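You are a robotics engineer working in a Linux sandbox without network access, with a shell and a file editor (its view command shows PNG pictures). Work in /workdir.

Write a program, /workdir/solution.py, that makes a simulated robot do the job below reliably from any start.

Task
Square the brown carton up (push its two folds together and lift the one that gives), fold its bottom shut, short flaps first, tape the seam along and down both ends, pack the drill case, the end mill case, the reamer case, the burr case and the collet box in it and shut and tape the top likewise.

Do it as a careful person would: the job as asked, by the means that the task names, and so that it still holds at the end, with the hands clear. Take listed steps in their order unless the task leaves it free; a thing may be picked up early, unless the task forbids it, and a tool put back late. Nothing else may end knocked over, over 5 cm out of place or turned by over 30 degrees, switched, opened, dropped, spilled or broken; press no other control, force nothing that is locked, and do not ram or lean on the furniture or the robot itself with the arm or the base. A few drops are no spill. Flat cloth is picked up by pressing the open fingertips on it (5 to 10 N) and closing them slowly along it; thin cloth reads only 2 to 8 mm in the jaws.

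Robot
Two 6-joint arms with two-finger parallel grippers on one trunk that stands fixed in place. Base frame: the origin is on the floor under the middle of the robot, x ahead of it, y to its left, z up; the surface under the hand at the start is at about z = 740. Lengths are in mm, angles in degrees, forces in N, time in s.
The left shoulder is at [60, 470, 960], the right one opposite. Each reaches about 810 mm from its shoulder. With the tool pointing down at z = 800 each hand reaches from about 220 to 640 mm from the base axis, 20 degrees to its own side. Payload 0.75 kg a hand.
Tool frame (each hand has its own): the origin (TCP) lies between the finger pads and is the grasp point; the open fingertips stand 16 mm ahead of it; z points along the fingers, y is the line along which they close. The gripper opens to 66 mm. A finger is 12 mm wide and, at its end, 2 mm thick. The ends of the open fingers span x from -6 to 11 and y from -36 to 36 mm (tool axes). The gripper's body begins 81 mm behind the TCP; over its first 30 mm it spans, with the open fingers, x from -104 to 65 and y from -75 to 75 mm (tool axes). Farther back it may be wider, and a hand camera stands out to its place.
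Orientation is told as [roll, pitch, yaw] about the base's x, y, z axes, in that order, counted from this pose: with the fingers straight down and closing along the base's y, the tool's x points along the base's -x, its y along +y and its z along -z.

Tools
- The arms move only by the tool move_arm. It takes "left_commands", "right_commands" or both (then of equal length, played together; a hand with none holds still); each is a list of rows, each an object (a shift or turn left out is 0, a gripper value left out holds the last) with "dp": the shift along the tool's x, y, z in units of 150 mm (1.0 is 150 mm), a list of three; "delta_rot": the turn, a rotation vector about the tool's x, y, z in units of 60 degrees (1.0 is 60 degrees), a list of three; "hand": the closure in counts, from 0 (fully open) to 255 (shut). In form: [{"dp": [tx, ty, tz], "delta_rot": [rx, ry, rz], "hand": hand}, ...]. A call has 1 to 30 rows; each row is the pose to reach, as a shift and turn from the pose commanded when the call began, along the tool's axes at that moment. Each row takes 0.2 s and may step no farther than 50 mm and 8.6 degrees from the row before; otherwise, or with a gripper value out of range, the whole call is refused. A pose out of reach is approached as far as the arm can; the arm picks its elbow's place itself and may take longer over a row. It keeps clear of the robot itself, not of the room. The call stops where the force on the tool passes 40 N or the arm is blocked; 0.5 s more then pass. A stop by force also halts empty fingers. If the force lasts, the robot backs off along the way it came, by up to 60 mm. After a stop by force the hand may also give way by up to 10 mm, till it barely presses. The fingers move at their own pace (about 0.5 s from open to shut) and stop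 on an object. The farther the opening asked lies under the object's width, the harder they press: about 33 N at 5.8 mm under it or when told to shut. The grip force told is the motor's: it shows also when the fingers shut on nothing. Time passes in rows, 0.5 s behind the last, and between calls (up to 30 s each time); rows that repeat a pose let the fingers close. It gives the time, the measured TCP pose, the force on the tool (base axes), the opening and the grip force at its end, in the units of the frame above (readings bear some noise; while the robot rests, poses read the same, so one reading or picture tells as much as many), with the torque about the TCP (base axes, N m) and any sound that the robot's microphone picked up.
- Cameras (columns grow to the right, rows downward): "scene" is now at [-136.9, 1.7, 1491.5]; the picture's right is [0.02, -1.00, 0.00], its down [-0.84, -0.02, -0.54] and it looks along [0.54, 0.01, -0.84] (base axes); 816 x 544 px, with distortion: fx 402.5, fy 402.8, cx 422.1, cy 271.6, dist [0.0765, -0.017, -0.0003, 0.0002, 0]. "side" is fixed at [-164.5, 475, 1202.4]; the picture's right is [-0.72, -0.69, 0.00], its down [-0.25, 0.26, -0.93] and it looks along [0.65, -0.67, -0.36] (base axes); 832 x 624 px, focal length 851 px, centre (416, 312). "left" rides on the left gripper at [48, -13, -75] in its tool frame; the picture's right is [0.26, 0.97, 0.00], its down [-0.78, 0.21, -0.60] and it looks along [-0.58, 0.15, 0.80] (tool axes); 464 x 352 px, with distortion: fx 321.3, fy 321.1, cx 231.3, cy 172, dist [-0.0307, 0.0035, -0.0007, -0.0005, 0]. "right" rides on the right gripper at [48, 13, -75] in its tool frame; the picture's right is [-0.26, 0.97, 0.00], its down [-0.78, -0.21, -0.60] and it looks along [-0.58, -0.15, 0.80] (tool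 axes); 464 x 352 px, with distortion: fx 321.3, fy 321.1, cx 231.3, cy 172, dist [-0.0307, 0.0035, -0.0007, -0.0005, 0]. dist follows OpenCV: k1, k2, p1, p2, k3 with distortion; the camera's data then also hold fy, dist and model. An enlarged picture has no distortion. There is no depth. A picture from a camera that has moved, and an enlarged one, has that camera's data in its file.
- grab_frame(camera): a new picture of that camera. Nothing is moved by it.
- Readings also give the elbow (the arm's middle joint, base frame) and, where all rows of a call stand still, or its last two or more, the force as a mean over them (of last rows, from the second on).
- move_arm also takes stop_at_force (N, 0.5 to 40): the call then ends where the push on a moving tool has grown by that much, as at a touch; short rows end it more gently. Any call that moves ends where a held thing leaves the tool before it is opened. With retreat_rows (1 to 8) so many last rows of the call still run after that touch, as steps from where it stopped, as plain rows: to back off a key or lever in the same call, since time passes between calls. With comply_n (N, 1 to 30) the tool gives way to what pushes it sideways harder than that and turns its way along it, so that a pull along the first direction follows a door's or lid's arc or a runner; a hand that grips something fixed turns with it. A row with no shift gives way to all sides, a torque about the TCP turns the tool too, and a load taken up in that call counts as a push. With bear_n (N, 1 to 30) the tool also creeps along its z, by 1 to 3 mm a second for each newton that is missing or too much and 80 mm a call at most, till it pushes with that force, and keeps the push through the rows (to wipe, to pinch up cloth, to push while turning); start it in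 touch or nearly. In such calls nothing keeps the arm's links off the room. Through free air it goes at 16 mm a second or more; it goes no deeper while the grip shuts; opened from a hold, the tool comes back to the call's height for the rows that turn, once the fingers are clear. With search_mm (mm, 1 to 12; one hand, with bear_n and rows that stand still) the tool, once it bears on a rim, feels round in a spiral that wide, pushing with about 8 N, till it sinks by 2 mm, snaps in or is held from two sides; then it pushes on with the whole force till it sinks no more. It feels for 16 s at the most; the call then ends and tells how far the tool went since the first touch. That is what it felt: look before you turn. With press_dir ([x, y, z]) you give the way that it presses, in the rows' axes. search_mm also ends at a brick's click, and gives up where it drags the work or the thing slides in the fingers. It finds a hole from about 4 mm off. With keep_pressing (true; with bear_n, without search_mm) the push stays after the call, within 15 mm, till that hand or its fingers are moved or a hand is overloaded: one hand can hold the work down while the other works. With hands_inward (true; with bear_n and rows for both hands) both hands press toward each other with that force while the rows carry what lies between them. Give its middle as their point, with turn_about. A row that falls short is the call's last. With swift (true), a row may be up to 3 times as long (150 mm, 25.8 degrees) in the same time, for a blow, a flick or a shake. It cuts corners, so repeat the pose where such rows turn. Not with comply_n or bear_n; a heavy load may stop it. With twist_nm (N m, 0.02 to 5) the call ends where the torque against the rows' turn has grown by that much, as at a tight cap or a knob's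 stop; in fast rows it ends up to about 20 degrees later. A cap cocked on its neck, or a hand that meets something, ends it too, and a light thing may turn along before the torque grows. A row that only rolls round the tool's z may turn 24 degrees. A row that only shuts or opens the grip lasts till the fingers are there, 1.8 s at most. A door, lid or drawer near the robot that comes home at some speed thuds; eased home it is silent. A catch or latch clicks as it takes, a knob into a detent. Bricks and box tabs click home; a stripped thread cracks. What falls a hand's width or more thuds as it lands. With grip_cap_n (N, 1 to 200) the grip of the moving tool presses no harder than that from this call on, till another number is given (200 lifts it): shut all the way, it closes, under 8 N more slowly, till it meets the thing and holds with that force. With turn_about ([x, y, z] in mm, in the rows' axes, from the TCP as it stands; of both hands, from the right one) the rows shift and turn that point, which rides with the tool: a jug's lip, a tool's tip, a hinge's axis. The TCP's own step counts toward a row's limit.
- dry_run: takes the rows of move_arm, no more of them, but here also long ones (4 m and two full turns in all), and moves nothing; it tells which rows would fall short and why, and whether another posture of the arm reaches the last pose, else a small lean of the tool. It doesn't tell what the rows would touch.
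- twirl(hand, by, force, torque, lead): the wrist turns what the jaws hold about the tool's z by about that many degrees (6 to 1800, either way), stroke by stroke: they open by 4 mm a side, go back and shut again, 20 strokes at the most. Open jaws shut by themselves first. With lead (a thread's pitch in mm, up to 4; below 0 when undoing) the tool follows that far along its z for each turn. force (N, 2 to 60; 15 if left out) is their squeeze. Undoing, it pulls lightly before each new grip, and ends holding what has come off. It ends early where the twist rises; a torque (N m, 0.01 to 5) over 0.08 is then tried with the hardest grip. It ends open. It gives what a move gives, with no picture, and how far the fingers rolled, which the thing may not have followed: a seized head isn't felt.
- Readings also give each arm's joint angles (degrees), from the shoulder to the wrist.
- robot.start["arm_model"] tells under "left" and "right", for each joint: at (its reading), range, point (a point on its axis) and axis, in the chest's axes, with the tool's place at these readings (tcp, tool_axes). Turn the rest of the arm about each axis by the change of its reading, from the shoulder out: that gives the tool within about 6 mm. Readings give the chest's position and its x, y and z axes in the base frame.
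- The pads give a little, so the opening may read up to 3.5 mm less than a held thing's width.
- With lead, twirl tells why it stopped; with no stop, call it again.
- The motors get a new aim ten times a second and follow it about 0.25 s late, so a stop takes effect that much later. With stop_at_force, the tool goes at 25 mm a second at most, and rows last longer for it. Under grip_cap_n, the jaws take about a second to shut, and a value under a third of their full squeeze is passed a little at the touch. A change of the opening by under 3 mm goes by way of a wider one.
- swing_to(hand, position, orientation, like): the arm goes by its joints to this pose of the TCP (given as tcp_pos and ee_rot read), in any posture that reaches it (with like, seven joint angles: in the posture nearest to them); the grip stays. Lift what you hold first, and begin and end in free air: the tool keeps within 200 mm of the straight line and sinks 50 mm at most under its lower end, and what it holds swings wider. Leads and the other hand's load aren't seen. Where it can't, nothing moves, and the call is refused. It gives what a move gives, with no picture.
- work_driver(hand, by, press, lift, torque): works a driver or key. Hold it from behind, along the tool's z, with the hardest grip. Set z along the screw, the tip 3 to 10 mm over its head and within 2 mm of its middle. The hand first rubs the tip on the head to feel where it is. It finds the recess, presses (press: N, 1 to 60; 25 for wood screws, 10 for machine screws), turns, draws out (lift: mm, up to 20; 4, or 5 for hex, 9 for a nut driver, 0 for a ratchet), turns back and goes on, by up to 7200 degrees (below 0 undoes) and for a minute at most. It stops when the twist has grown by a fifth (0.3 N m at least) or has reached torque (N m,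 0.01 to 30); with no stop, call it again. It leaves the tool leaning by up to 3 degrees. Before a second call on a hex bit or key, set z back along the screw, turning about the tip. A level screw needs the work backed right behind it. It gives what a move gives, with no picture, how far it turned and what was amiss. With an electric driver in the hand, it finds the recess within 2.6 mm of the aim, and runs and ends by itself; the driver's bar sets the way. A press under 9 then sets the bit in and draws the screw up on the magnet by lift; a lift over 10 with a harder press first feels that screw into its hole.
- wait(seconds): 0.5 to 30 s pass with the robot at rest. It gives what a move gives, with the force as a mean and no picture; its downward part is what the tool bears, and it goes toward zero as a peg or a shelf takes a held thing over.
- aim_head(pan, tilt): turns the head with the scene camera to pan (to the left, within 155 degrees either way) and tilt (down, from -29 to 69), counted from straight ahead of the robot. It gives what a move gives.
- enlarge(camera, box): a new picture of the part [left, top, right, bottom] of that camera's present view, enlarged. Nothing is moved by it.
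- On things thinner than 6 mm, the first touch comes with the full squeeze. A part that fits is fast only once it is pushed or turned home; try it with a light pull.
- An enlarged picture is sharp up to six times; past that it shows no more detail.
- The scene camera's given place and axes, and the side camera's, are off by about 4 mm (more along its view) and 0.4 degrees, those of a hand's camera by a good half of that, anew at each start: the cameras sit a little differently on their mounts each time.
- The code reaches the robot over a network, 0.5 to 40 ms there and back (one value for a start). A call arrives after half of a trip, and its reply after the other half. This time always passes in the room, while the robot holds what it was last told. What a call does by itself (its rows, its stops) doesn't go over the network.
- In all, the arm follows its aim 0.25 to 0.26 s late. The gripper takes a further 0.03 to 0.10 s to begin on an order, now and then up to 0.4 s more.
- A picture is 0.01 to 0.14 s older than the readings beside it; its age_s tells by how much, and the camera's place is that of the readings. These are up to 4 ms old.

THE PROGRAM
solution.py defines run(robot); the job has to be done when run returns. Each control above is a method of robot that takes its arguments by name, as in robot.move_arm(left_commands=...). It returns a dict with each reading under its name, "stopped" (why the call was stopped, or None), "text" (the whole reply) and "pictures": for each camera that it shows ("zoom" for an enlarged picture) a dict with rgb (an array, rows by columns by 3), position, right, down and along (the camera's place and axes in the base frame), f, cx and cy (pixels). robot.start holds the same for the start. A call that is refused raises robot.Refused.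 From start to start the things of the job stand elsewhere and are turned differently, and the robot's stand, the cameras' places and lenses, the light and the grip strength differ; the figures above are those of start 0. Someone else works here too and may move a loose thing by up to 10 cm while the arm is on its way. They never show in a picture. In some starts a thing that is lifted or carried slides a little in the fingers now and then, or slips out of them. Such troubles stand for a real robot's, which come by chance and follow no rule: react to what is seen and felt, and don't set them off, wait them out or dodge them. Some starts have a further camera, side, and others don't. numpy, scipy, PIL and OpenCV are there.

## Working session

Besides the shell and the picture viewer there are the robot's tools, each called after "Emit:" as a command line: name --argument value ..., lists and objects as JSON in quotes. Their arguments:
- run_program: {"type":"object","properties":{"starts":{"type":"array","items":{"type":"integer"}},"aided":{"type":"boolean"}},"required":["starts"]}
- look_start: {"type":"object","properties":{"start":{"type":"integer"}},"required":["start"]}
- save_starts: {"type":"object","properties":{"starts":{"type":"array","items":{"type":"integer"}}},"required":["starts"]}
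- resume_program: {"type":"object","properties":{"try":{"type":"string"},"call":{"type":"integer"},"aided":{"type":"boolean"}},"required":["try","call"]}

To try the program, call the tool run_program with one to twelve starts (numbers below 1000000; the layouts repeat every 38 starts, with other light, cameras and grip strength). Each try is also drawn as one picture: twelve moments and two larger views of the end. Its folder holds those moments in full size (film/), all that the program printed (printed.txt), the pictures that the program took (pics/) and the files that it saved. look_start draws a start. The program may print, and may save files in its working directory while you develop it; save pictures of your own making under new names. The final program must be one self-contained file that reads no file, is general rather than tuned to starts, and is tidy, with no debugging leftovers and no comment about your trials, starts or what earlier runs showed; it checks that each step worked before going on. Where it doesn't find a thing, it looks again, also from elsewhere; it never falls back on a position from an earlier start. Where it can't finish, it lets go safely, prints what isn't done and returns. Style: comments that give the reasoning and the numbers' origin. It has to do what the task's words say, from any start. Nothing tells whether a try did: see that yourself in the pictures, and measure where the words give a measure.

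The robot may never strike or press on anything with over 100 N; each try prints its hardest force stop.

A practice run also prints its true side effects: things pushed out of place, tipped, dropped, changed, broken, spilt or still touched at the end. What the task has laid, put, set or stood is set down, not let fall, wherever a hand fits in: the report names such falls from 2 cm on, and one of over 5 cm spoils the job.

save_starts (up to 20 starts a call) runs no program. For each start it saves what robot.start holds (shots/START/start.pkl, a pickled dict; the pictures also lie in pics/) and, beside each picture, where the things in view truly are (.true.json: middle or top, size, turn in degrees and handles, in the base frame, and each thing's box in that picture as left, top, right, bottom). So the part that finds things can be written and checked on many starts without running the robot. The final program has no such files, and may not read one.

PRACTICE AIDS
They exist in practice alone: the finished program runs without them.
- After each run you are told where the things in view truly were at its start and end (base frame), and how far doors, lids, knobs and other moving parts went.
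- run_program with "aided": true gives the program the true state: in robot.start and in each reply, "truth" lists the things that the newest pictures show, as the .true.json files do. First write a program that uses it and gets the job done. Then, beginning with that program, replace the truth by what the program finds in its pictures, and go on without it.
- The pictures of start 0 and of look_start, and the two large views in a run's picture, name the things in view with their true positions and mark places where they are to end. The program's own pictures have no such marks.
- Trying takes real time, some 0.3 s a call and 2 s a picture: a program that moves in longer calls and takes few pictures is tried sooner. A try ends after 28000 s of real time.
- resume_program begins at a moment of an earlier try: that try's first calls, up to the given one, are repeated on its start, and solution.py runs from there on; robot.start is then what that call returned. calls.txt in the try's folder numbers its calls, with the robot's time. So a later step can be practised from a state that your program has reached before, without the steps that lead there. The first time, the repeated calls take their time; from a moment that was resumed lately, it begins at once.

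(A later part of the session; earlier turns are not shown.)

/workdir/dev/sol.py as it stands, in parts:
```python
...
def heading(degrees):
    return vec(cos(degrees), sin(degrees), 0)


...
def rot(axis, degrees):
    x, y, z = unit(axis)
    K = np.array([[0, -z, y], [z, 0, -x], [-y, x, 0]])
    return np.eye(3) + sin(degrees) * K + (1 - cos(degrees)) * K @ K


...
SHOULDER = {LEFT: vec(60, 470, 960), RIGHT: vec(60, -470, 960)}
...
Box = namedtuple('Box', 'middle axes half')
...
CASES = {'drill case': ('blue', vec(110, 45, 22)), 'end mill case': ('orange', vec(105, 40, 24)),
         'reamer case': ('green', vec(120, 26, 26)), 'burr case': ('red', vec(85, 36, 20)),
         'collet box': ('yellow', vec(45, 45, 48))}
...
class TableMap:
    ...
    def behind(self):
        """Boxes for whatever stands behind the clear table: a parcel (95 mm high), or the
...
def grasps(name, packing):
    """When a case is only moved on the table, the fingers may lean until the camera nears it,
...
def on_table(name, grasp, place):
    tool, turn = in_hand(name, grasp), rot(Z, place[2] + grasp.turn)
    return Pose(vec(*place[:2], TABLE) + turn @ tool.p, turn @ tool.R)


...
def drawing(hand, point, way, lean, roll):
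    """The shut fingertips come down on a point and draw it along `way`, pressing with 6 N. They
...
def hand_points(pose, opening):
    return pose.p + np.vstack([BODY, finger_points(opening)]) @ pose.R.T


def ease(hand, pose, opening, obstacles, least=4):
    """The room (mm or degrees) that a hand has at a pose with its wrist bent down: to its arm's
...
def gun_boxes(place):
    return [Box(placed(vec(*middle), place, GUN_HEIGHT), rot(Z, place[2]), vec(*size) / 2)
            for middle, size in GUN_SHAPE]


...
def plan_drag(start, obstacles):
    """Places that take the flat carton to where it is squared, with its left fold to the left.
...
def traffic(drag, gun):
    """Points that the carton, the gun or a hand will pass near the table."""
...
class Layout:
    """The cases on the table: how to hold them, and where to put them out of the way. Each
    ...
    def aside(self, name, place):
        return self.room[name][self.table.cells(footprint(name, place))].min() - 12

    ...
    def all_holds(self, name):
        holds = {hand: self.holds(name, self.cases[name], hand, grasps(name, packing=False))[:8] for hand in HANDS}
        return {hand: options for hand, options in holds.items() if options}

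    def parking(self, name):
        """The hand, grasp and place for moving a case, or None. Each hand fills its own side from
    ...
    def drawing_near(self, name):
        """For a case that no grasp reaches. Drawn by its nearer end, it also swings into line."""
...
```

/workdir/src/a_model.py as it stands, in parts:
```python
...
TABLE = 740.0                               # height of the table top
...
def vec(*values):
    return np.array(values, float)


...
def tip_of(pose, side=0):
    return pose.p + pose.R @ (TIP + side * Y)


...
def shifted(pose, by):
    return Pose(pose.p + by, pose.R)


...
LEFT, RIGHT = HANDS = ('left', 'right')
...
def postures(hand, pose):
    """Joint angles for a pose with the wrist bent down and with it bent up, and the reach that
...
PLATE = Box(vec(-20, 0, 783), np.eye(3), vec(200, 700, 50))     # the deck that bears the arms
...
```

```bash
cd /workdir; cat src/b_arms.py; grep -n "def ease" -A22 src/*.py; grep -n "def grasps" -A40 src/e_paths.py; grep -n "def drawing" -A16 src/e_paths.py; grep -n "def postures" -A32 src/a_model.py
```

```text
# ---------------------------------------------------------------------------------------------
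# Moving

# Waist, shoulder and elbow at rest: the wrist is 500 mm over the table and out at the side, so
# the hand may turn any way there, and it hides none of the work from the head's camera.
REST = {LEFT: vec(18, -15, 100, 0, 85, 0), RIGHT: vec(-10, -15, 100, 0, 85, 0)}


def by_hand(pairs):
    """Pairs of (left pose, right pose) as each hand's path."""
    return dict(zip(HANDS, zip(*pairs)))


class Arm:
    """What has been asked of one arm, and how to ask so that it gets there."""

    def __init__(self, hand):
        self.hand = hand
        self.zero = np.zeros(6)             # true joint angles less the read ones
        self.load = (0.0, NONE)             # weight in the hand, and its middle in the tool's axes

    def restart(self, q):
        """Take the place where the arm is as its goal: at the beginning, and after a stop."""
        self.goal, self.q = chain(self.hand, q)[0], q
        self.bias, self.drag = np.zeros(6), np.zeros(6)
        self.sent, self.guessed = self.command(self.q, NONE), True

    def command(self, q, push):
        """The pose to command so that the soft joints come to rest at q, exerting `push`."""
        self.drag = np.clip(self.drag + (q - self.q) / 0.15, -1, 1)
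        self.q = q
        pose, J = chain(self.hand, q)
        weight, middle = self.load
        wrench = np.r_[push, NONE][:6] + np.r_[weight * Z, np.cross(pose.R @ middle / 1000, weight * Z)]
        give = np.degrees(J.T @ wrench / STIFFNESS)
        aim = q - self.zero - droop(q, J) + FRICTION_LAG * self.drag + self.bias + give
        return chain(self.hand, aim)[0]


class Motion:
    """Moves of one or both hands. Arguments named `paths`, `poses` or `jaws` map hands to theirs."""

    def __init__(self, robot):
        self.robot, self.reading, self.heard = robot, robot.start, ''
        self.arms = {hand: Arm(hand) for hand in HANDS}
        self.restart()

    def call(self, name, **arguments):
        try:
            reply = getattr(self.robot, name)(**arguments)
        except self.robot.Refused as refusal:
            raise Trouble(f'{name} was refused: {refusal}') from None
        if 'left_tcp_pos' in reply:
            self.reading = reply
        self.heard += ''.join(line for line in reply['text'].splitlines() if 'heard' in line)
        return reply

    def act(self, name, **arguments):
        """A call that moves."""
        try:
            reply = self.call(name, **arguments)
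            if reply['stopped'] or 'out of reach' in reply['text']:
                raise Trouble(reply['stopped'] or 'a pose was out of reach')
        except Trouble:
            self.restart()
            raise

    def restart(self):
        for hand, arm in self.arms.items():
            arm.restart(self.joints(hand))

    def joints(self, hand):
        """The true joint angles. The third of the seven readings is a dummy."""
        return np.delete(self.reading[hand + '_joint angles'], 2) + self.arms[hand].zero

    def pose(self, hand):
        return chain(hand, self.joints(hand))[0]

    def set_zero(self, hand, zero):
        arm = self.arms[hand]
        arm.q, arm.zero = arm.q + zero - arm.zero, zero
        arm.goal = chain(hand, arm.q)[0]

    def opening(self, hand):
        return self.reading[hand + '_gripper_width']

    def goal(self, hand):
        return self.arms[hand].goal

    def lag(self, hand):
        return self.goal(hand).p - self.pose(hand).p

    def send(self, rows, jaws=None, **options):
        """Play rows of (joint angles, push), at most 30 a call and less than half a turn."""
        commands = {hand: [] for hand in rows}
        last = [self.arms[hand].sent for hand in rows]
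        for row in zip(*rows.values()):
            poses = [self.arms[hand].command(*wish) for hand, wish in zip(rows, row)]
            count = max(between(a, b, 49, 8.5) for a, b in zip(last, poses))    # a row's limits
            for hand, a, b in zip(rows, last, poses):
                commands[hand] += blend(a, b, count)
            last = poses
        while any(commands.values()):
            count = 0
            for row in zip(*(commands[hand][:30] for hand in rows)):
                if count and any(np.linalg.norm(turn_between(self.arms[hand].sent.R, pose.R)) > 160
                                 for hand, pose in zip(rows, row)):
                    break
                count += 1
            arguments = {}
            for hand in rows:
                origin = self.arms[hand].sent
                grip = {'hand': round(255 * (1 - min(jaws[hand], 66) / 66))} if hand in (jaws or ()) else {}
                arguments[hand + '_commands'] = [
                    {'dp': (origin.R.T @ (pose.p - origin.p) / 150).tolist(),
                     'delta_rot': (turn_between(origin.R, pose.R) / 60).tolist(), **grip}
                    for pose in commands[hand][:count]]
            self.act('move_arm', **arguments, **options)
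            for hand in rows:
                self.arms[hand].sent, commands[hand] = commands[hand][count - 1], commands[hand][count:]

    def follow(self, paths, step=30, turn=6, jaws=None, **options):
        """Move in straight lines through lists of poses, at `step` mm and `turn` degrees a row.
        A push changes by 1.5 N a row at most, since it stands for a shift of some millimetres."""
        rows = {hand: [] for hand in paths}
        last = {hand: self.goal(hand) for hand in paths}
        q = {hand: self.arms[hand].q for hand in paths}
        for poses in zip(*paths.values()):
            count = max(max(between(last[hand], pose, step, turn),
                            int(np.linalg.norm(pose.push[:3] - last[hand].push[:3]) / 1.5) + 1)
                        for hand, pose in zip(paths, poses))
            for hand, pose in zip(paths, poses):
                for row in blend(last[hand], pose, count):
                    following, spare = nearest_posture(hand, row, q[hand])
                    if spare < 0 or np.abs(following - q[hand]).max() > 40:
                        raise Trouble(f'the {hand} hand cannot reach {np.round(row.p)}')
                    q[hand] = following
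                    rows[hand].append((following, row.push))
                last[hand] = pose
        for hand in paths:
            self.arms[hand].goal = last[hand]
        self.send(rows, jaws, **options)

    def move(self, hand, *poses, jaw=None, **options):
        self.follow({hand: poses}, jaws=None if jaw is None else {hand: jaw}, **options)

    def both(self, *pairs, **options):
        self.follow(by_hand(pairs), **options)

    def grip(self, jaws, **options):
        self.follow({hand: [self.goal(hand)] * 2 for hand in jaws}, jaws=jaws, **options)

    def pinch(self, jaws, force):
        """Set the jaws on card, which springs in them; the robot may take that for a loss and stop."""
        for _ in range(3):
            try:
                return self.grip(jaws, grip_cap_n=force)
            except Trouble as trouble:
                if 'left the tool' not in str(trouble):
                    raise

    def bend(self, poses, angles, pushes):
        """Take both hands through the pairs poses(angle, pushes) against a resistance that is not
        known. A hand that trails lacks as much push as its joints have given, and gets most of it."""
        for angle in angles:
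            for _ in range(3):
                pair = poses(angle, pushes)
                self.both(pair, step=8)
                trails, gives = [], []
                for hand, pose in zip(HANDS, pair):
                    lever = unit(pose.push) @ chain(hand, self.arms[hand].q)[1][:3]
                    trails.append(self.lag(hand) @ unit(pose.push))
                    gives.append(1000 * np.sum(lever ** 2 / STIFFNESS))
                pushes = np.clip(pushes + 0.7 * np.divide(trails, np.maximum(gives, 1.5)), 1, 18)
                if max(trails) < 6:
                    break
        return pushes

    def trim(self, *hands):
        """In free air: take what the joints now miss their goal by into all later commands."""
        for hand in hands:
            arm = self.arms[hand]
            arm.bias = arm.bias + arm.q - self.joints(hand)

    def glide(self, routes, jaws=None):
        """Move by the joints through lists of joint angles; the hand that is done first waits."""
        rows = {}
        for hand, route in routes.items():
            q, rows[hand] = self.arms[hand].q, []
            for target in route:
                poses = [chain(hand, q + k * (target - q))[0] for k in np.linspace(0, 1, 9)]
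                count = max(int(np.abs(target - q).max() / 8) + 1,
                            *(between(a, b, 40 / 8, 7.5 / 8) for a, b in zip(poses, poses[1:])))
                rows[hand] += [(angles, NONE) for angles in np.linspace(q, target, count + 1)[1:]]
                q = target
        count = max(map(len, rows.values()))
        for hand, row in rows.items():
            row += row[-1:] * (count - len(row))
            self.arms[hand].goal = chain(hand, row[-1][0])[0]
        self.send(rows, jaws)
        for hand in routes:
            if np.abs(self.joints(hand) - self.arms[hand].q).max() > 25:
                self.restart()
                raise Trouble(f'the {hand} arm took another posture than the one asked for')

    def folded(self, hand):
        """The arm drawn back and up in its own plane."""
        q = self.arms[hand].q
        return np.r_[q[0], REST[hand][1:3], q[3:]]

    def rest(self, *hands, jaws=None):
        """Draw the arms back to their rest, leaving the wrists as they are."""
        self.glide({hand: [self.folded(hand), np.r_[REST[hand][:3], self.arms[hand].q[3:]]]
                    for hand in hands}, jaws)

    def swing(self, hand, q):
        """swing_to takes the wrist through its singularity. It also names a pose outright, whereas
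        rows count from the last command, which after a stop is only guessed."""
        arm = self.arms[hand]
        arm.bias, arm.guessed = np.zeros(6), False
        arm.goal, arm.sent = chain(hand, q)[0], arm.command(q, NONE)
        turn = Rotation.from_matrix(arm.sent.R @ DOWN.T).as_euler('xyz', degrees=True)
        self.act('swing_to', hand=hand, position=arm.sent.p.tolist(), orientation=turn.tolist(),
                 like=np.insert(q, 2, 0).tolist())

    def travel(self, targets, jaws=None):
        """Go to joint angles by way of the rest, where the wrist has room to turn."""
        def resting(hand, bend):
            q = self.arms[hand].q
            return np.r_[REST[hand][:3], q[3], bend, q[5]]

        bends = {hand: self.arms[hand].q[4] for hand in targets}
        routes = {hand: [self.folded(hand), resting(hand, np.copysign(max(abs(bend), 30), bend))]
                  for hand, bend in bends.items()}
        swings = [hand for hand in targets if bends[hand] * targets[hand][4] < 0 or self.arms[hand].guessed]
        if swings:
            self.glide({hand: [route[0], resting(hand, np.copysign(30, bends[hand]))]
                        for hand, route in routes.items()}, jaws)
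            for hand in swings:
                self.swing(hand, resting(hand, np.copysign(30, targets[hand][4])))
            routes = {hand: [] for hand in targets}
        for hand, target in targets.items():
            arm = REST[hand][:3]
            routes[hand] += [np.r_[arm, target[3:]], np.r_[target[0], arm[1:], target[3:]], target]
        self.glide(routes, jaws)

    def begin(self, paths, jaws=None):
        """Travel to the first poses of paths, in the postures that can follow them best."""
        targets = {}
        for hand, poses in paths.items():
            options = [(margin(hand, poses, q), q) for q in postures(hand, poses[0])[0]]
            spare, targets[hand] = max(options, key=lambda option: min(option[0], 12) + (option[1][4] > 0))
            if spare < 0:
                raise Trouble(f'the {hand} hand cannot work at {np.round(poses[-1].p)}')
        self.travel(targets, jaws)
        self.trim(*paths)

    def settle(self, *hands):
        """In free air: take up what the joints miss their goal by."""
        self.trim(*hands)
        self.follow({hand: [self.goal(hand)] for hand in hands})

    def lift(self, hand, by, **options):
        self.move(hand, shifted(self.goal(hand), by), **options)

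    def back_out(self, hand):
        """From wherever a hand is: back along its fingers, unless the robot's deck is behind it,
        and up as far as it reaches."""
        pose = self.goal(hand)
        back = shifted(pose, -20 * pose.R[:, 2])
        if clearance(carried(BODY, back), [PLATE]) < 10:
            back = shifted(pose, 20 * Z + 3 * X)
        rise = max(0, TABLE + 210 - tip_of(back)[2])
        for share in (1, 0.6, 0.3):
            path = [Pose(pose.p, pose.R), *lifting(hand, back, max(45, share * rise))]
            if margin(hand, path, self.arms[hand].q) > 0 and postures(hand, path[-1])[1] > 25:
                self.move(hand, *path, step=15)
                break
        self.rest(hand)
src/e_paths.py:298:def ease(hand, pose, opening, obstacles, least=4):
src/e_paths.py-299-    """The room (mm or degrees) that a hand has at a pose with its wrist bent down: to its arm's
src/e_paths.py-300-    limits and the wrist's singularity, where it needs `least`, and to the obstacles. Within 15 mm
src/e_paths.py-301-    of full stretch the force reading runs wild and stops the arm, and now and then up to 30."""
src/e_paths.py-302-    (q, _), reach = postures(hand, pose)
src/e_paths.py-303-    spare = min(nearest_posture(hand, pose, q)[1], q[4] - 10, reach / 3 - 1)
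src/e_paths.py-304-    if spare < least:
src/e_paths.py-305-        return spare - 100
src/e_paths.py-306-    return min(2 * spare, 4 + reach / 5, clearance(hand_points(pose, opening), obstacles))
src/e_paths.py-307-
src/e_paths.py-308-
src/e_paths.py-309-def lifting(hand, pose, height):
src/e_paths.py-310-    """From a grasp straight up, and on up towards the shoulder, where the arm reaches higher."""
src/e_paths.py-311-    inward = unit((SHOULDER[hand] - pose.p) * (1, 1, 0))
src/e_paths.py-312-    return [pose, shifted(pose, 45 * Z), shifted(pose, height * (Z + 0.2 * inward))]
228:def grasps(name, packing):
229-    """When a case is only moved on the table, the fingers may lean until the camera nears it,
230-    and sideways until one is 3 mm over the table and the other 6 mm under the lid."""
231-    size, slot = CASES[name][1], SLOTS[name]
232-    turns = range(0, 360, 90 if size[0] == size[1] else 180)
233-    if packing:
234-        return [Grasp(turn, slot.lean, 0, slot.ahead) for turn in turns]
235-    most = min(24, np.degrees((size[2] - 9) / (size[1] + 16)))
236-    return [Grasp(turn, lean, k * most, ahead) for k in (0, -0.5, 0.5, -1, 1)
237-            for ahead in {0, -slot.ahead, slot.ahead} for lean in range(-20, 51, 10) for turn in turns]
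238-
239-
240-def in_hand(name, grasp):
241-    """The tool in the axes of a case whose x is the way of the lean, from its underside's middle."""
242-    size = CASES[name][1]
243-    height = max(8, size[2] - 30, 3 + (size[1] / 2 + 8) * abs(sin(grasp.sideways)))
244-    return tip_at(vec(grasp.ahead, 0, height), rot(X, grasp.sideways) @ leaning(X, grasp.lean))
245-
246-
247-def load_points(name, grasp):
248-    """Points of a held case in the tool's axes."""
249-    tool, (length, width, height) = in_hand(name, grasp), CASES[name][1]
250-    return (lattice((-length / 2, length / 2), (-width / 2, width / 2), (0, height), 20) - tool.p) @ tool.R
251-
252-
253-def on_table(name, grasp, place):
254-    tool, turn = in_hand(name, grasp), rot(Z, place[2] + grasp.turn)
255-    return Pose(vec(*place[:2], TABLE) + turn @ tool.p, turn @ tool.R)
256-
257-
258-def in_carton(name, grasp, carton, height=0, share=1):
259-    """The tool with a case `height` over its slot; with `share` 0, level over the middle."""
260-    along, across, rest, tilt = SLOTS[name][:4]
261-    up = Z * cos(share * tilt) + carton.along * sin(share * tilt)
262-    frame = np.column_stack([-carton.across, np.cross(carton.across, up), up])
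263-    height += rest - (DEPTH - 4) + CASES[name][1][1] / 2 * abs(sin(share * tilt))
264-    middle = carton.rim + share * along * carton.along + across * unit(carton.sides[0][1]) + height * Z
265-    tool = in_hand(name, grasp)
266-    return Pose(middle + frame @ tool.p, frame @ tool.R)
267-
268-
269:def drawing(hand, point, way, lean, roll):
270-    """The shut fingertips come down on a point and draw it along `way`, pressing with 6 N. They
271-    lean away from the shoulder, which lengthens the arm's reach, and follow the forearm as it
272-    steepens, which keeps the wrist off its singularity."""
273-    out = unit((point - SHOULDER[hand]) * (1, 1, 0))
274-    first, last = (leaning(out, angle, roll) for angle in (lean, lean + 0.2 * way @ out))
275-    return [tip_at(point + 70 * Z - 15 * out, first), tip_at(point + 15 * Z, first), tip_at(point, first, -6 * Z),
276-            tip_at(point + way, last, -6 * Z), tip_at(point + way + 15 * Z, last), tip_at(point + way + 70 * Z, last)]
277-
278-
279-def case_box(name, place, beside=0):
280-    size = CASES[name][1]
281-    return Box(vec(*place[:2], TABLE + size[2] / 2), rot(Z, place[2]), size / 2 + beside * Y)
282-
283-
284-def footprint(name, place, beside=0):
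285-    half = CASES[name][1] * (0.5, 0.5, 0) + beside * Y
159:def postures(hand, pose):
160-    """Joint angles for a pose with the wrist bent down and with it bent up, and the reach that
161-    is left over (mm)."""
162-    s = MIRROR[hand]
163-    wrist = pose.p - HAND_LENGTH * pose.R[:, 2] - SHOULDER[hand]
164-    upper, distance = np.linalg.norm(UPPER_ARM), np.linalg.norm(wrist)
165-    crook = np.degrees(np.arctan2(UPPER_ARM[0], UPPER_ARM[2]))
166-    bend = np.arccos(np.clip((distance ** 2 - upper ** 2 - FOREARM ** 2) / (2 * upper * FOREARM),
167-                             -1, 1))
168-    lift = (np.arctan2(np.hypot(*wrist[:2]), wrist[2])
169-            - np.arctan2(FOREARM * np.sin(bend), upper + FOREARM * np.cos(bend)))
170-    arm = [s * azimuth(wrist), np.degrees(lift) - crook, np.degrees(bend) + crook]
171-    M = (rot(Z, s * arm[0]) @ rot(Y, arm[1] + arm[2])).T @ pose.R
172-    pitch = np.degrees(np.arccos(np.clip(M[2, 2], -1, 1)))
173-    first, last = s * azimuth(M[:, 2]), s * azimuth([-M[2, 0], M[2, 1]])
174-    return ([vec(*arm, first, pitch, last), vec(*arm, wrap(first + 180), -pitch, wrap(last + 180))],
175-            upper + FOREARM - distance)
176-
177-
178-def nearest_posture(hand, pose, q):
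179-    """The joint angles for a pose that lie nearest q, and their margin to the arm's limits."""
180-    both, spare = postures(hand, pose)
181-    best = min(both, key=lambda option: np.abs(option - q).sum())
182-    return best, min(spare, (best - RANGES[:, 0]).min(), (RANGES[:, 1] - best).min())
183-
184-
185-def margin(hand, poses, q):
186-    """The least margin (mm or degrees) along straight moves through poses, beginning at q. A
187-    joint that would have to jump, as near the wrist's singularity, counts against it."""
188-    least = nearest_posture(hand, poses[0], q)[1]
189-    for a, b in zip(poses, poses[1:]):
190-        for pose in blend(a, b, between(a, b, 25, 5)):
191-            following, spare = nearest_posture(hand, pose, q)
```

```bash
cd /workdir/dev; grep -n "SLOTS = " -A8 ../src/*.py; grep -n "RANGES" ../src/a_model.py; cat > t70.py <<'EOF'
from tv import *
DECK=PLATE._replace(half=PLATE.half+10)
def load(run):
    job=pickle.load(open(f'../runs/{run}/ck0.pkl','rb'))[2]; L0=job.layout
    fixed=[DECK]+gun_boxes(job.gun)+L0.table.behind()
    L=Layout(L0.table,fixed,traffic(plan_drag(job.flat,fixed),job.gun),{k:vec(*v[:3],0) for k,v in L0.cases.items()})
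    return job,L
if __name__=='__main__':
    np.set_printoptions(precision=1,suppress=True)
    job,L=load('114_start151'); print(L.cases, job.flat, job.gun)
    name='drill case'
    for place in (vec(578,137,-1,0),vec(590,135,-1,0),vec(575,130,0,0),vec(600,135,-1,0)):
      for g in grasps(name,True):
        low=on_table(name,g,place); gap=hand_points(low,CASES[name][1][1]+16)[:,2].min()-TABLE
        for p in (shifted(low,45*Z),low,shifted(low,(TABLE-tip_of(low)[2])*Z),shifted(low,-(gap+3)*Z)):
            print(place,g,p.p,postures(LEFT,p)[0][0],postures(LEFT,p)[1].round(1),round(ease(LEFT,p,60,[PLATE]),1))
EOF
python3 t70.py; ls ../runs/127_start189/pics | tail -8; grep -n "" ../runs/127_start189/calls.txt | tail -3
```

```text
../src/e_paths.py:219:SLOTS = {'drill case': Slot(-56, -8, 0, 26, 18, 26), 'end mill case': Slot(56, -8, 0, -26, 18, 26),
../src/e_paths.py-220-         'reamer case': Slot(0, -5, 0, 0, 12, 24), 'burr case': Slot(0, 22, 26, 0, 6, 22),
../src/e_paths.py-221-         'collet box': Slot(-2.5, -46, 26, 0, 18, 0)}
../src/e_paths.py-222-
../src/e_paths.py-223-# A way to hold a case: the turn from the case's length to the way in which the fingers lean,
../src/e_paths.py-224-# that lean and one to the side, and how far they are ahead of its middle.
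../src/e_paths.py-225-Grasp = namedtuple('Grasp', 'turn lean sideways ahead')
../src/e_paths.py-226-
../src/e_paths.py-227-
136:RANGES = np.array([[-175, 175], [-104, 70], [2, 178], [-175, 175], [-105, 126], [-175, 175]])
182:    return best, min(spare, (best - RANGES[:, 0]).min(), (RANGES[:, 1] - best).min())
{'drill case': array([426.1, -53. ,  -1.7,   0. ]), 'end mill case': array([339.1,  45.6,  19.5,   0. ]), 'reamer case': array([611. , -70.4, 172.5,   0. ]), 'burr case': array([531.1,  68.3, 107.9,   0. ]), 'collet box': array([426.8, 202.3,  89.6,   0. ])} [ 477.8 -281.9  -66.9] [ 520.4 -644.2   25.1    0. ]
[578. 137.  -1.   0.] Grasp(turn=0, lean=18, sideways=0, ahead=26) [601.9 136.6 809.1] [ 34.7  60.   41.4 -11.   64.   37.3] 20.7 8.1
[578. 137.  -1.   0.] Grasp(turn=0, lean=18, sideways=0, ahead=26) [601.9 136.6 764.1] [ 34.7  63.9  42.3 -11.5  59.2  38.3] 22.0 8.4
[578. 137.  -1.   0.] Grasp(turn=0, lean=18, sideways=0, ahead=26) [601.9 136.6 756.1] [ 34.7  64.7  42.2 -11.6  58.5  38.5] 21.9 8.4
[578. 137.  -1.   0.] Grasp(turn=0, lean=18, sideways=0, ahead=26) [601.9 136.6 754.7] [ 34.7  64.9  42.2 -11.6  58.3  38.5] 21.8 8.4
[578. 137.  -1.   0.] Grasp(turn=180, lean=18, sideways=0, ahead=26) [554.1 137.4 809.1] [  31.    75.2   11.3    9.4  109.  -148.2] -43.6 -143.6
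[578. 137.  -1.   0.] Grasp(turn=180, lean=18, sideways=0, ahead=26) [554.1 137.4 764.1] [  31.    79.2   11.3    9.2  105.  -148.8] -42.4 -142.4
[578. 137.  -1.   0.] Grasp(turn=180, lean=18, sideways=0, ahead=26) [554.1 137.4 756.1] [  31.    79.9   11.3    9.2  104.3 -149. ] -42.5 -142.5
[578. 137.  -1.   0.] Grasp(turn=180, lean=18, sideways=0, ahead=26) [554.1 137.4 754.7] [  31.    80.    11.3    9.2  104.2 -149. ] -42.6 -142.6
[590. 135.  -1.   0.] Grasp(turn=0, lean=18, sideways=0, ahead=26) [613.9 134.6 809.1] [ 34.2  64.7  31.8 -10.5  68.5  35.8] 9.7 -97.8
[590. 135.  -1.   0.] Grasp(turn=0, lean=18, sideways=0, ahead=26) [613.9 134.6 764.1] [ 34.2  68.4  33.2 -10.9  63.6  36.8] 11.0 -98.4
[590. 135.  -1.   0.] Grasp(turn=0, lean=18, sideways=0, ahead=26) [613.9 134.6 756.1] [ 34.2  69.3  33.  -11.   62.9  36.9] 10.8 -99.3
[590. 135.  -1.   0.] Grasp(turn=0, lean=18, sideways=0, ahead=26) [613.9 134.6 754.7] [ 34.2  69.4  33.  -11.   62.8  36.9] 10.8 -99.4
[590. 135.  -1.   0.] Grasp(turn=180, lean=18, sideways=0, ahead=26) [566.1 135.4 809.1] [  30.6   75.3   11.3    9.3  109.  -148.6] -54.9 -154.9
[590. 135.  -1.   0.] Grasp(turn=180, lean=18, sideways=0, ahead=26) [566.1 135.4 764.1] [  30.6   79.2   11.3    9.1  105.1 -149.2] -53.8 -153.8
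[590. 135.  -1.   0.] Grasp(turn=180, lean=18, sideways=0, ahead=26) [566.1 135.4 756.1] [  30.6   79.9   11.3    9.1  104.4 -149.4] -53.9 -153.9
[590. 135.  -1.   0.] Grasp(turn=180, lean=18, sideways=0, ahead=26) [566.1 135.4 754.7] [  30.6   80.    11.3    9.1  104.3 -149.4] -53.9 -153.9
[575. 130.   0.   0.] Grasp(turn=0, lean=18, sideways=0, ahead=26) [598.9 130.  809.1] [ 35.5  60.7  39.9 -11.4  65.   39. ] 18.8 7.8
[575. 130.   0.   0.] Grasp(turn=0, lean=18, sideways=0, ahead=26) [598.9 130.  764.1] [ 35.5  64.6  40.9 -11.9  60.2  40.1] 20.1 8.0
[575. 130.   0.   0.] Grasp(turn=0, lean=18, sideways=0, ahead=26) [598.9 130.  756.1] [ 35.5  65.4  40.8 -12.   59.5  40.3] 19.9 8.0
[575. 130.   0.   0.] Grasp(turn=0, lean=18, sideways=0, ahead=26) [598.9 130.  754.7] [ 35.5  65.6  40.8 -12.   59.4  40.3] 19.9 8.0
[575. 130.   0.   0.] Grasp(turn=180, lean=18, sideways=0, ahead=26) [551.1 130.  809.1] [  31.6   75.2   11.3    9.8  108.7 -146.5] -44.3 -144.3
[575. 130.   0.   0.] Grasp(turn=180, lean=18, sideways=0, ahead=26) [551.1 130.  764.1] [  31.6   79.2   11.3    9.6  104.8 -147.2] -43.2 -143.2
[575. 130.   0.   0.] Grasp(turn=180, lean=18, sideways=0, ahead=26) [551.1 130.  756.1] [  31.6   79.9   11.3    9.6  104.1 -147.3] -43.3 -143.3
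[575. 130.   0.   0.] Grasp(turn=180, lean=18, sideways=0, ahead=26) [551.1 130.  754.7] [  31.6   80.    11.3    9.6  103.9 -147.3] -43.3 -143.3
[600. 135.  -1.   0.] Grasp(turn=0, lean=18, sideways=0, ahead=26) [623.9 134.6 809.1] [ 33.7  71.1  19.2 -10.   74.7  34. ] 1.4 -101.1
[600. 135.  -1.   0.] Grasp(turn=0, lean=18, sideways=0, ahead=26) [623.9 134.6 764.1] [ 33.7  73.9  22.1 -10.3  69.   35.1] 2.7 -103.9
[600. 135.  -1.   0.] Grasp(turn=0, lean=18, sideways=0, ahead=26) [623.9 134.6 756.1] [ 33.7  74.8  21.8 -10.3  68.4  35.2] 2.5 -104.8
[600. 135.  -1.   0.] Grasp(turn=0, lean=18, sideways=0, ahead=26) [623.9 134.6 754.7] [ 33.7  75.   21.7 -10.3  68.3  35.2] 2.5 -105.0
[600. 135.  -1.   0.] Grasp(turn=180, lean=18, sideways=0, ahead=26) [576.1 135.4 809.1] [  30.1   75.3   11.3    9.2  109.  -149.1] -63.5 -163.5
[600. 135.  -1.   0.] Grasp(turn=180, lean=18, sideways=0, ahead=26) [576.1 135.4 764.1] [  30.1   79.2   11.3    9.   105.2 -149.7] -62.4 -162.4
[600. 135.  -1.   0.] Grasp(turn=180, lean=18, sideways=0, ahead=26) [576.1 135.4 756.1] [  30.1   79.9   11.3    8.9  104.5 -149.8] -62.5 -162.5
[600. 135.  -1.   0.] Grasp(turn=180, lean=18, sideways=0, ahead=26) [576.1 135.4 754.7] [  30.1   80.    11.3    8.9  104.4 -149.8] -62.5 -162.5
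524_zoom.json
524_zoom.png
525_zoom.json
525_zoom.png
526_zoom.json
526_zoom.png
529_zoom.json
529_zoom.png
478:478 963.5 s move_arm
479:479 964.5 s move_arm
480:480 968.2 s move_arm
```

View /workdir/runs/127_start200/film.png

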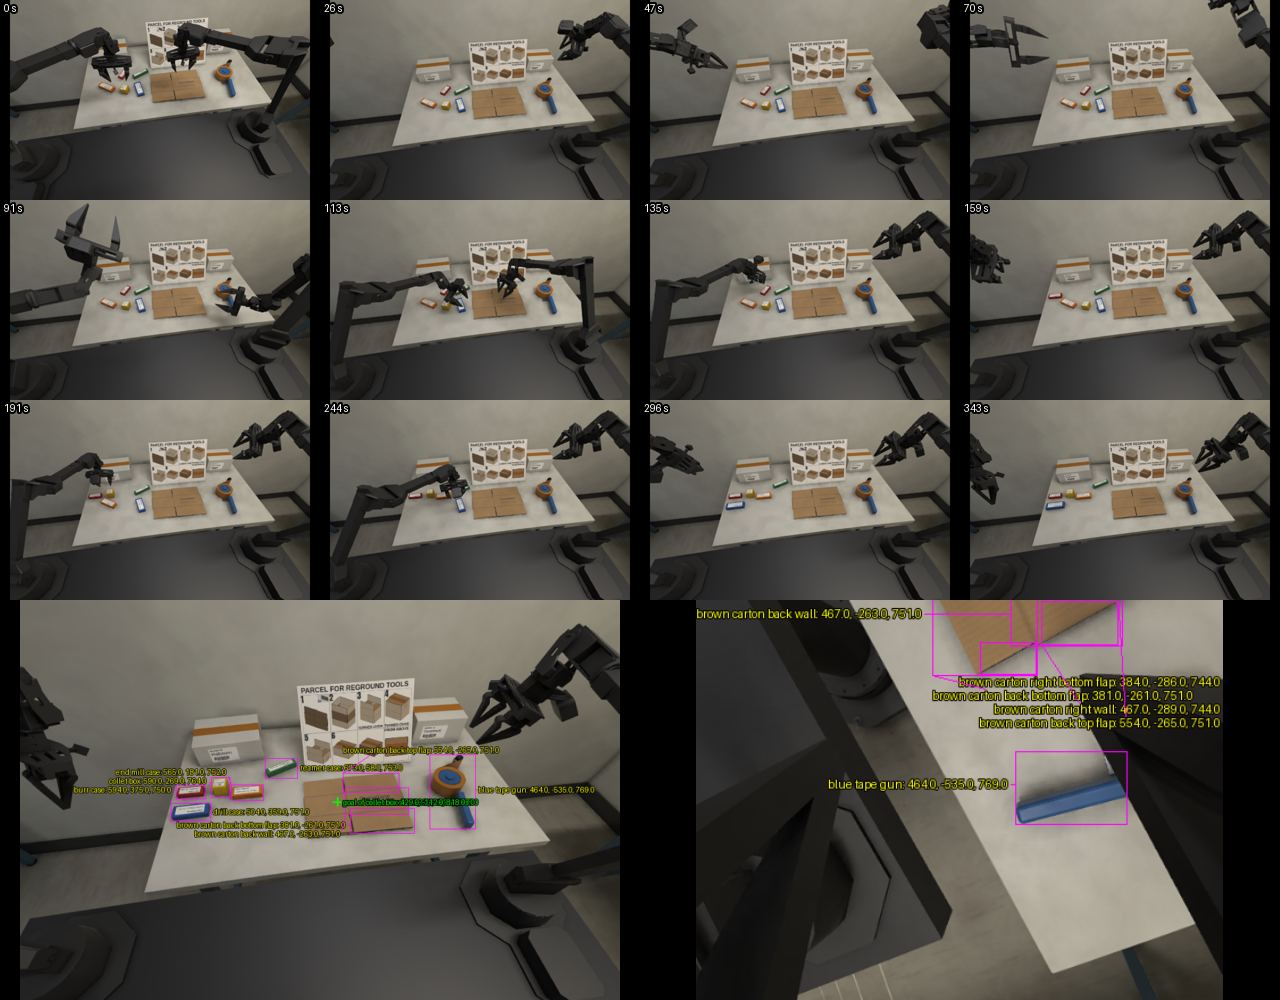

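```bash
cd /workdir/dev; cat > t71.py <<'EOF'
from t70 import *
np.set_printoptions(precision=1,suppress=True)
job,L=load('114_start162'); print(L.cases, job.flat, job.gun)
L.carton=[Box(vec(*job.flat[:2], TABLE), rot(Z, job.flat[2]), vec(175, 123, 12))]
L.cases.update({'drill case':vec(504,359,91,0),'end mill case':vec(565,181,-90,0),'burr case':vec(594,375,89,0),'collet box':vec(590,269,-91,0),'reamer case':vec(673,58,114,0)})
n='reamer case'
print('fixed',[(b[0],b[2]) for b in L.fixed])
for d in ((0,0),(4,0),(-4,0),(0,5),(0,-5)):
    L.cases[n]=vec(673+d[0],58+d[1],114,0)
    t=time.time()
    print(d,'aside',L.aside(n,L.cases[n]),'holds',{h:v[:2] for h,v in L.all_holds(n).items()})
    print(' parking',L.parking(n)); p=L.drawing_near(n); print(' draw',p and (p[0],tip_of(p[1][2]),tip_of(p[1][3])),time.time()-t)
EOF
python3 t71.py; grep -n "def clearance" -A14 ../src/*.py; grep -n "def behind" -A22 ../src/*.py; grep -n "CASES = " -A6 ../src/*.py; grep -n "def hand_points" -A14 ../src/*.py
```

```text
{'drill case': array([462.1,  63.7,  11.7,   0. ]), 'end mill case': array([505.7, 274.9,  55.2,   0. ]), 'reamer case': array([599.5,  47. , 117.1,   0. ]), 'burr case': array([613.7, 167.3, 147.9,   0. ]), 'collet box': array([460.4, 155.8, 161.6,   0. ])} [ 463.4 -191.8  -90. ] [ 455.7 -534.7  -10.4    0. ]
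fixed [(array([-20.,   0., 783.]), array([210., 710.,  60.])), (array([ 363. , -535.5,  769. ]), array([61., 10., 17.])), (array([ 523.6, -547.1,  767. ]), array([84. , 62.5, 27. ])), (array([ 900. , -757.5,  740. ]), array([200.,  15.,  95.])), (array([ 945. , -757.5,  740. ]), array([200.,  15., 265.])), (array([ 970. , -727.5,  740. ]), array([200.,  15.,  95.])), (array([1015. , -727.5,  740. ]), array([200.,  15., 265.])), (array([ 935. , -697.5,  740. ]), array([200.,  15.,  95.])), (array([ 980. , -697.5,  740. ]), array([200.,  15., 265.])), (array([ 920. , -667.5,  740. ]), array([200.,  15.,  95.])), (array([ 965. , -667.5,  740. ]), array([200.,  15., 265.])), (array([ 905. , -637.5,  740. ]), array([200.,  15.,  95.])), (array([ 950. , -637.5,  740. ]), array([200.,  15., 265.])), (array([ 907.5, -607.5,  740. ]), array([200.,  15.,  95.])), (array([ 952.5, -607.5,  740. ]), array([200.,  15., 265.])), (array([ 915. , -577.5,  740. ]), array([200.,  15.,  95.])), (array([ 960. , -577.5,  740. ]), array([200.,  15., 265.])), (array([ 910. , -547.5,  740. ]), array([200.,  15.,  95.])), (array([ 955. , -547.5,  740. ]), array([200.,  15., 265.])), (array([ 915. , -517.5,  740. ]), array([200.,  15.,  95.])), (array([ 960. , -517.5,  740. ]), array([200.,  15., 265.])), (array([ 915. , -487.5,  740. ]), array([200.,  15.,  95.])), (array([ 960. , -487.5,  740. ]), array([200.,  15., 265.])), (array([ 842.5, -457.5,  740. ]), array([200.,  15.,  95.])), (array([ 887.5, -457.5,  740. ]), array([200.,  15., 265.])), (array([ 830. , -427.5,  740. ]), array([200.,  15.,  95.])), (array([ 875. , -427.5,  740. ]), array([200.,  15., 265.])), (array([ 830. , -397.5,  740. ]), array([200.,  15.,  95.])), (array([ 875. , -397.5,  740. ]), array([200.,  15., 265.])), (array([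 830. , -367.5,  740. ]), array([200.,  15.,  95.])), (array([ 875. , -367.5,  740. ]), array([200.,  15., 265.])), (array([ 832.5, -337.5,  740. ]), array([200.,  15.,  95.])), (array([ 877.5, -337.5,  740. ]), array([200.,  15., 265.])), (array([ 820. , -307.5,  740. ]), array([200.,  15.,  95.])), (array([ 865. , -307.5,  740. ]), array([200.,  15., 265.])), (array([ 820. , -277.5,  740. ]), array([200.,  15.,  95.])), (array([ 865. , -277.5,  740. ]), array([200.,  15., 265.])), (array([ 820. , -247.5,  740. ]), array([200.,  15.,  95.])), (array([ 865. , -247.5,  740. ]), array([200.,  15., 265.])), (array([ 820. , -217.5,  740. ]), array([200.,  15.,  95.])), (array([ 865. , -217.5,  740. ]), array([200.,  15., 265.])), (array([ 820. , -187.5,  740. ]), array([200.,  15.,  95.])), (array([ 865. , -187.5,  740. ]), array([200.,  15., 265.])), (array([ 820. , -157.5,  740. ]), array([200.,  15.,  95.])), (array([ 865. , -157.5,  740. ]), array([200.,  15., 265.])), (array([ 820. , -127.5,  740. ]), array([200.,  15.,  95.])), (array([ 865. , -127.5,  740. ]), array([200.,  15., 265.])), (array([820. , -97.5, 740. ]), array([200.,  15.,  95.])), (array([865. , -97.5, 740. ]), array([200.,  15., 265.])), (array([820. , -67.5, 740. ]), array([200.,  15.,  95.])), (array([865. , -67.5, 740. ]), array([200.,  15., 265.])), (array([820. , -37.5, 740. ]), array([200.,  15.,  95.])), (array([865. , -37.5, 740. ]), array([200.,  15., 265.])), (array([890. ,  -7.5, 740. ]), array([200.,  15.,  95.])), (array([935. ,  -7.5, 740. ]), array([200.,  15., 265.])), (array([887.5,  22.5, 740. ]), array([200.,  15.,  95.])), (array([932.5,  22.5, 740. ]), array([200.,  15., 265.])), (array([872.5,  52.5, 740. ]), array([200.,  15.,  95.])), (array([917.5,  52.5, 740. ]), array([200.,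  15., 265.])), (array([857.5,  82.5, 740. ]), array([200.,  15.,  95.])), (array([902.5,  82.5, 740. ]), array([200.,  15., 265.])), (array([857.5, 112.5, 740. ]), array([200.,  15.,  95.])), (array([902.5, 112.5, 740. ]), array([200.,  15., 265.])), (array([900. , 142.5, 740. ]), array([200.,  15.,  95.])), (array([945. , 142.5, 740. ]), array([200.,  15., 265.])), (array([910. , 172.5, 740. ]), array([200.,  15.,  95.])), (array([955. , 172.5, 740. ]), array([200.,  15., 265.])), (array([905. , 202.5, 740. ]), array([200.,  15.,  95.])), (array([950. , 202.5, 740. ]), array([200.,  15., 265.])), (array([900. , 232.5, 740. ]), array([200.,  15.,  95.])), (array([945. , 232.5, 740. ]), array([200.,  15., 265.])), (array([895. , 262.5, 740. ]), array([200.,  15.,  95.])), (array([940. , 262.5, 740. ]), array([200.,  15., 265.])), (array([905. , 292.5, 740. ]), array([200.,  15.,  95.])), (array([950. , 292.5, 740. ]), array([200.,  15., 265.])), (array([905. , 322.5, 740. ]), array([200.,  15.,  95.])), (array([950. , 322.5, 740. ]), array([200.,  15., 265.])), (array([902.5, 352.5, 740. ]), array([200.,  15.,  95.])), (array([947.5, 352.5, 740. ]), array([200.,  15., 265.])), (array([920. , 382.5, 740. ]), array([200.,  15.,  95.])), (array([965. , 382.5, 740. ]), array([200.,  15., 265.])), (array([1000. ,  412.5,  740. ]), array([200.,  15.,  95.])), (array([1045. ,  412.5,  740. ]), array([200.,  15., 265.])), (array([1000. ,  442.5,  740. ]), array([200.,  15.,  95.])), (array([1045. ,  442.5,  740. ]), array([200.,  15., 265.]))]
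(0, 0) aside -12.0 holds {}
 parking None
 draw ('left', array([653.5, 101.9, 766. ]), array([588.9, 109.6, 766. ])) 2.7683827877044678
(4, 0) aside -12.0 holds {}
 parking None
 draw None 2.650714874267578
(-4, 0) aside -12.0 holds {}
 parking None
 draw ('left', array([649.5, 101.9, 766. ]), array([585. , 109.8, 766. ])) 2.4596362113952637
(0, 5) aside -12.0 holds {}
 parking None
 draw ('left', array([653.5, 106.9, 766. ]), array([588.9, 114.2, 766. ])) 2.4818809032440186
(0, -5) aside -12.0 holds {}
 parking None
 draw ('left', array([653.5,  96.9, 766. ]), array([589., 105., 766.])) 1.97420334815979
../src/a_model.py:227:def clearance(points, boxes):
../src/a_model.py-228-    """The least distance from points to boxes, up to 60 mm; below 0 inside one."""
../src/a_model.py-229-    least, middle = 60.0, points.mean(0)
../src/a_model.py-230-    radius = np.linalg.norm(points - middle, axis=1).max()
../src/a_model.py-231-    for box in boxes:
../src/a_model.py-232-        if np.max(np.abs((middle - box.middle) @ box.axes) - box.half) - radius < least:
../src/a_model.py-233-            out = np.abs((points - box.middle) @ box.axes) - box.half
../src/a_model.py-234-            least = min(least, (np.linalg.norm(np.maximum(out, 0), axis=1)
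../src/a_model.py-235-                                + np.minimum(out.max(1), 0)).min())
../src/a_model.py-236-    return least
../src/c_vision.py:554:    def behind(self):
../src/c_vision.py-555-        """Boxes for whatever stands behind the clear table: a parcel (95 mm high), or the
../src/c_vision.py-556-        leaflet (265 mm), which leans back."""
../src/c_vision.py-557-        boxes, table = [], cv2.morphologyEx(self.table, cv2.MORPH_CLOSE, np.ones((9, 1)))    # shadows
../src/c_vision.py-558-        for first in range(0, self.SHAPE[1], 6):
../src/c_vision.py-559-            depths = [68 + np.argmin(np.r_[column[68:], 0]) for column in table[:, first:first + 6].T
../src/c_vision.py-560-                      if column[:68].sum() > 40]
../src/c_vision.py-561-            if depths:
../src/c_vision.py-562-                x, y = self.CORNER + self.CELL * vec(np.median(depths), first + 2.5)
../src/c_vision.py-563-                boxes += [Box(vec(max(x, 560) + 200 + back, y, TABLE), np.eye(3), vec(200, 15, height))
../src/c_vision.py-564-                          for back, height in ((0, 95), (45, 265))]
../src/c_vision.py-565-        return boxes
../src/c_vision.py:140:CASES = {'drill case': ('blue', vec(110, 45, 22)), 'end mill case': ('orange', vec(105, 40, 24)),
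../src/c_vision.py-141-         'reamer case': ('green', vec(120, 26, 26)), 'burr case': ('red', vec(85, 36, 20)),
../src/c_vision.py-142-         'collet box': ('yellow', vec(45, 45, 48))}
../src/c_vision.py-143-
../src/c_vision.py-144-
../src/c_vision.py-145-def case_solids(name, roll):
../src/c_vision.py-146-    """A case that lies rolled about its length by 0, 90 or 180 degrees: its body, a little more
../src/e_paths.py:294:def hand_points(pose, opening):
../src/e_paths.py-295-    return pose.p + np.vstack([BODY, finger_points(opening)]) @ pose.R.T
../src/e_paths.py-296-
../src/e_paths.py-297-
../src/e_paths.py-298-def ease(hand, pose, opening, obstacles, least=4):
../src/e_paths.py-299-    """The room (mm or degrees) that a hand has at a pose with its wrist bent down: to its arm's
../src/e_paths.py-300-    limits and the wrist's singularity, where it needs `least`, and to the obstacles. Within 15 mm
../src/e_paths.py-301-    of full stretch the force reading runs wild and stops the arm, and now and then up to 30."""
../src/e_paths.py-302-    (q, _), reach = postures(hand, pose)
../src/e_paths.py-303-    spare = min(nearest_posture(hand, pose, q)[1], q[4] - 10, reach / 3 - 1)
../src/e_paths.py-304-    if spare < least:
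../src/e_paths.py-305-        return spare - 100
../src/e_paths.py-306-    return min(2 * spare, 4 + reach / 5, clearance(hand_points(pose, opening), obstacles))
../src/e_paths.py-307-
../src/e_paths.py-308-
```

```bash
cd /workdir/dev; cat > t72.py <<'EOF'
from t70 import *
np.set_printoptions(precision=1,suppress=True)
job,L=load('114_start162')
L.carton=[Box(vec(*job.flat[:2], TABLE), rot(Z, job.flat[2]), vec(175, 123, 12))]
L.cases.update({'drill case':vec(504,359,91,0),'end mill case':vec(565,181,-90,0),'burr case':vec(594,375,89,0),'collet box':vec(590,269,-91,0),'reamer case':vec(673,58,114,0)})
n='reamer case'
full=L.fixed
for d in (4,10,20,35,50):
  for fx in (full[:3],):
    L.fixed=fx
    L.cases[n]=vec(673+d,58,114,0)
    p=L.drawing_near(n); print(d,{h:v[:1] for h,v in L.all_holds(n).items()},' draw',p and (p[0],tip_of(p[1][2]),tip_of(p[1][3])))
# radial reach of the drawing
for r in range(690,780,10):
    pt=SHOULDER[LEFT]*(1,1,0)+r*heading(-35)+766*Z
    print(r,[(lean,round(max(min(ease(LEFT,p,0,[DECK],0.3) for p in drawing(LEFT,pt,-65*heading(-35),lean,roll)) for roll in (0,90,-90)),1)) for lean in (38,44,48,52,56,60)])
EOF
python3 t72.py; sed -n 515,553p ../src/c_vision.py; grep -n "def map_table" -A16 ../src/d_eyes.py
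```

```text
4 {}  draw ('left', array([657.5, 101.9, 766. ]), array([621.7, 156.1, 766. ]))
10 {}  draw ('left', array([663.5, 101.9, 766. ]), array([627.5, 156. , 766. ]))
20 {}  draw ('left', array([673.5, 101.9, 766. ]), array([617.7, 135.3, 766. ]))
35 {}  draw ('left', array([688.5, 101.9, 766. ]), array([632.4, 134.7, 766. ]))
50 {}  draw ('left', array([703.5, 101.9, 766. ]), array([647.1, 134.1, 766. ]))
690 [(38, np.float64(13.7)), (44, np.float64(11.2)), (48, np.float64(-101.7)), (52, np.float64(-108.7)), (56, np.float64(-108.1)), (60, np.float64(-109.2))]
700 [(38, np.float64(11.7)), (44, np.float64(14.5)), (48, np.float64(1.0)), (52, np.float64(-106.6)), (56, np.float64(-109.6)), (60, np.float64(-109.2))]
710 [(38, np.float64(9.7)), (44, np.float64(12.9)), (48, np.float64(5.7)), (52, np.float64(-104.4)), (56, np.float64(-109.2)), (60, np.float64(-108.5))]
720 [(38, np.float64(6.0)), (44, np.float64(10.9)), (48, np.float64(10.8)), (52, np.float64(-102.0)), (56, np.float64(-109.1)), (60, np.float64(-107.2))]
730 [(38, np.float64(-101.5)), (44, np.float64(7.5)), (48, np.float64(10.9)), (52, np.float64(1.1)), (56, np.float64(-106.7)), (60, np.float64(-108.6))]
740 [(38, np.float64(-110.8)), (44, np.float64(-99.9)), (48, np.float64(5.1)), (52, np.float64(6.9)), (56, np.float64(-104.0)), (60, np.float64(-109.3))]
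750 [(38, np.float64(-111.5)), (44, np.float64(-105.3)), (48, np.float64(-101.1)), (52, np.float64(1.9)), (56, np.float64(-101.0)), (60, np.float64(-108.3))]
760 [(38, np.float64(-121.5)), (44, np.float64(-112.1)), (48, np.float64(-106.6)), (52, np.float64(-102.8)), (56, np.float64(-101.1)), (60, np.float64(-105.1))]
770 [(38, np.float64(-131.5)), (44, np.float64(-115.2)), (48, np.float64(-113.1)), (52, np.float64(-108.8)), (56, np.float64(-105.2)), (60, np.float64(-103.7))]
        ahead = close @ unit(end - view.pixels(tip_of(pose, side) - pose.R[:, 2])[0])
        if len(close):
            tip = close[ahead > ahead.max() - 3 * scale].mean(0)
            if cv2.getRectSubPix(murky * 255, (int(8 * scale),) * 2, tip).mean() < 10:
                found[side] = tip
    return found


class TableMap:
    """Where the table is clear, in cells of 5 mm: the smooth, pale patch round the things of the
    job, and the places that these take up. It ends at the table's edges and at the dark lines
    under the leaflet and the parcels."""
    CELL, CORNER, SHAPE = 5.0, vec(200, -800), (120, 270)

    def __init__(self, view, things):
        shade = cv2.GaussianBlur(np.log(view.level), (0, 0), 1.2)
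        slope = np.hypot(*np.gradient(shade)) * view.scale(vec(450, 0, TABLE))     # for each mm
        clear = np.uint8((slope < 0.012) & (view.strength < 0.1) & (view.level > 0.6))
        taken = cv2.dilate(view.outline(*things), np.ones((15, 15)))
        cells = np.dstack([*np.indices(self.SHAPE) * self.CELL, np.full(self.SHAPE, TABLE)])
        pixels = np.float32(view.pixels(cells.reshape(-1, 3) + np.r_[self.CORNER, 0]))
        clear, taken = (cv2.remap(mask, pixels.reshape(*self.SHAPE, 2), None, cv2.INTER_NEAREST)
                        for mask in (cv2.erode(clear, np.ones((3, 3))), taken))
        _, patches = cv2.connectedComponents(cv2.morphologyEx(clear, cv2.MORPH_OPEN, np.ones((4, 4))))
        around = np.bincount(patches[:70][cv2.dilate(taken, np.ones((9, 9)))[:70] > 0])
        table = np.isin(patches, np.flatnonzero(around[1:] > 20) + 1) | (taken > 0)
        self.table = cv2.morphologyEx(np.uint8(table), cv2.MORPH_CLOSE, np.ones((3, 3)))

    def cells(self, points):
        cells = np.int32(np.round((points[:, :2] - self.CORNER) / self.CELL))
        return tuple(np.clip(cells, 0, np.subtract(self.SHAPE, 1)).T)

    def room(self, passing):
        """For each cell, the distance to the end of the clear table or to what passes over it."""
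        busy = np.zeros_like(self.table)
        busy[self.cells(passing)] = 1
        free = self.table & ~cv2.morphologyEx(busy, cv2.MORPH_CLOSE, np.ones((9, 9)))
        return self.CELL * cv2.distanceTransform(free, cv2.DIST_L2, 5)

102:    def map_table(self, things):
103-        """Map the table, and note the card-coloured drawings behind it."""
104-        view = self.view(*WHOLE_TABLE)
105-        card = np.uint8(view.coloured('card') > 0.2) & ~cv2.dilate(view.outline(*things), np.ones((15, 15)))
106-        self.backdrop = view, cv2.dilate(card, np.ones((5, 5)))
107-        return TableMap(view, things)
108-
109-    def card(self, view):
110-        """Evidence for the carton alone: none from the drawings, the tape or the orange case."""
111-        evidence = view.evidence('card')
112-        doubtful = np.maximum(view.taken_over(*self.backdrop), ramp(view.strength, 0.5, 0.65))
113-        return np.float32(np.where(evidence > 0, evidence * (1 - doubtful), evidence))
```

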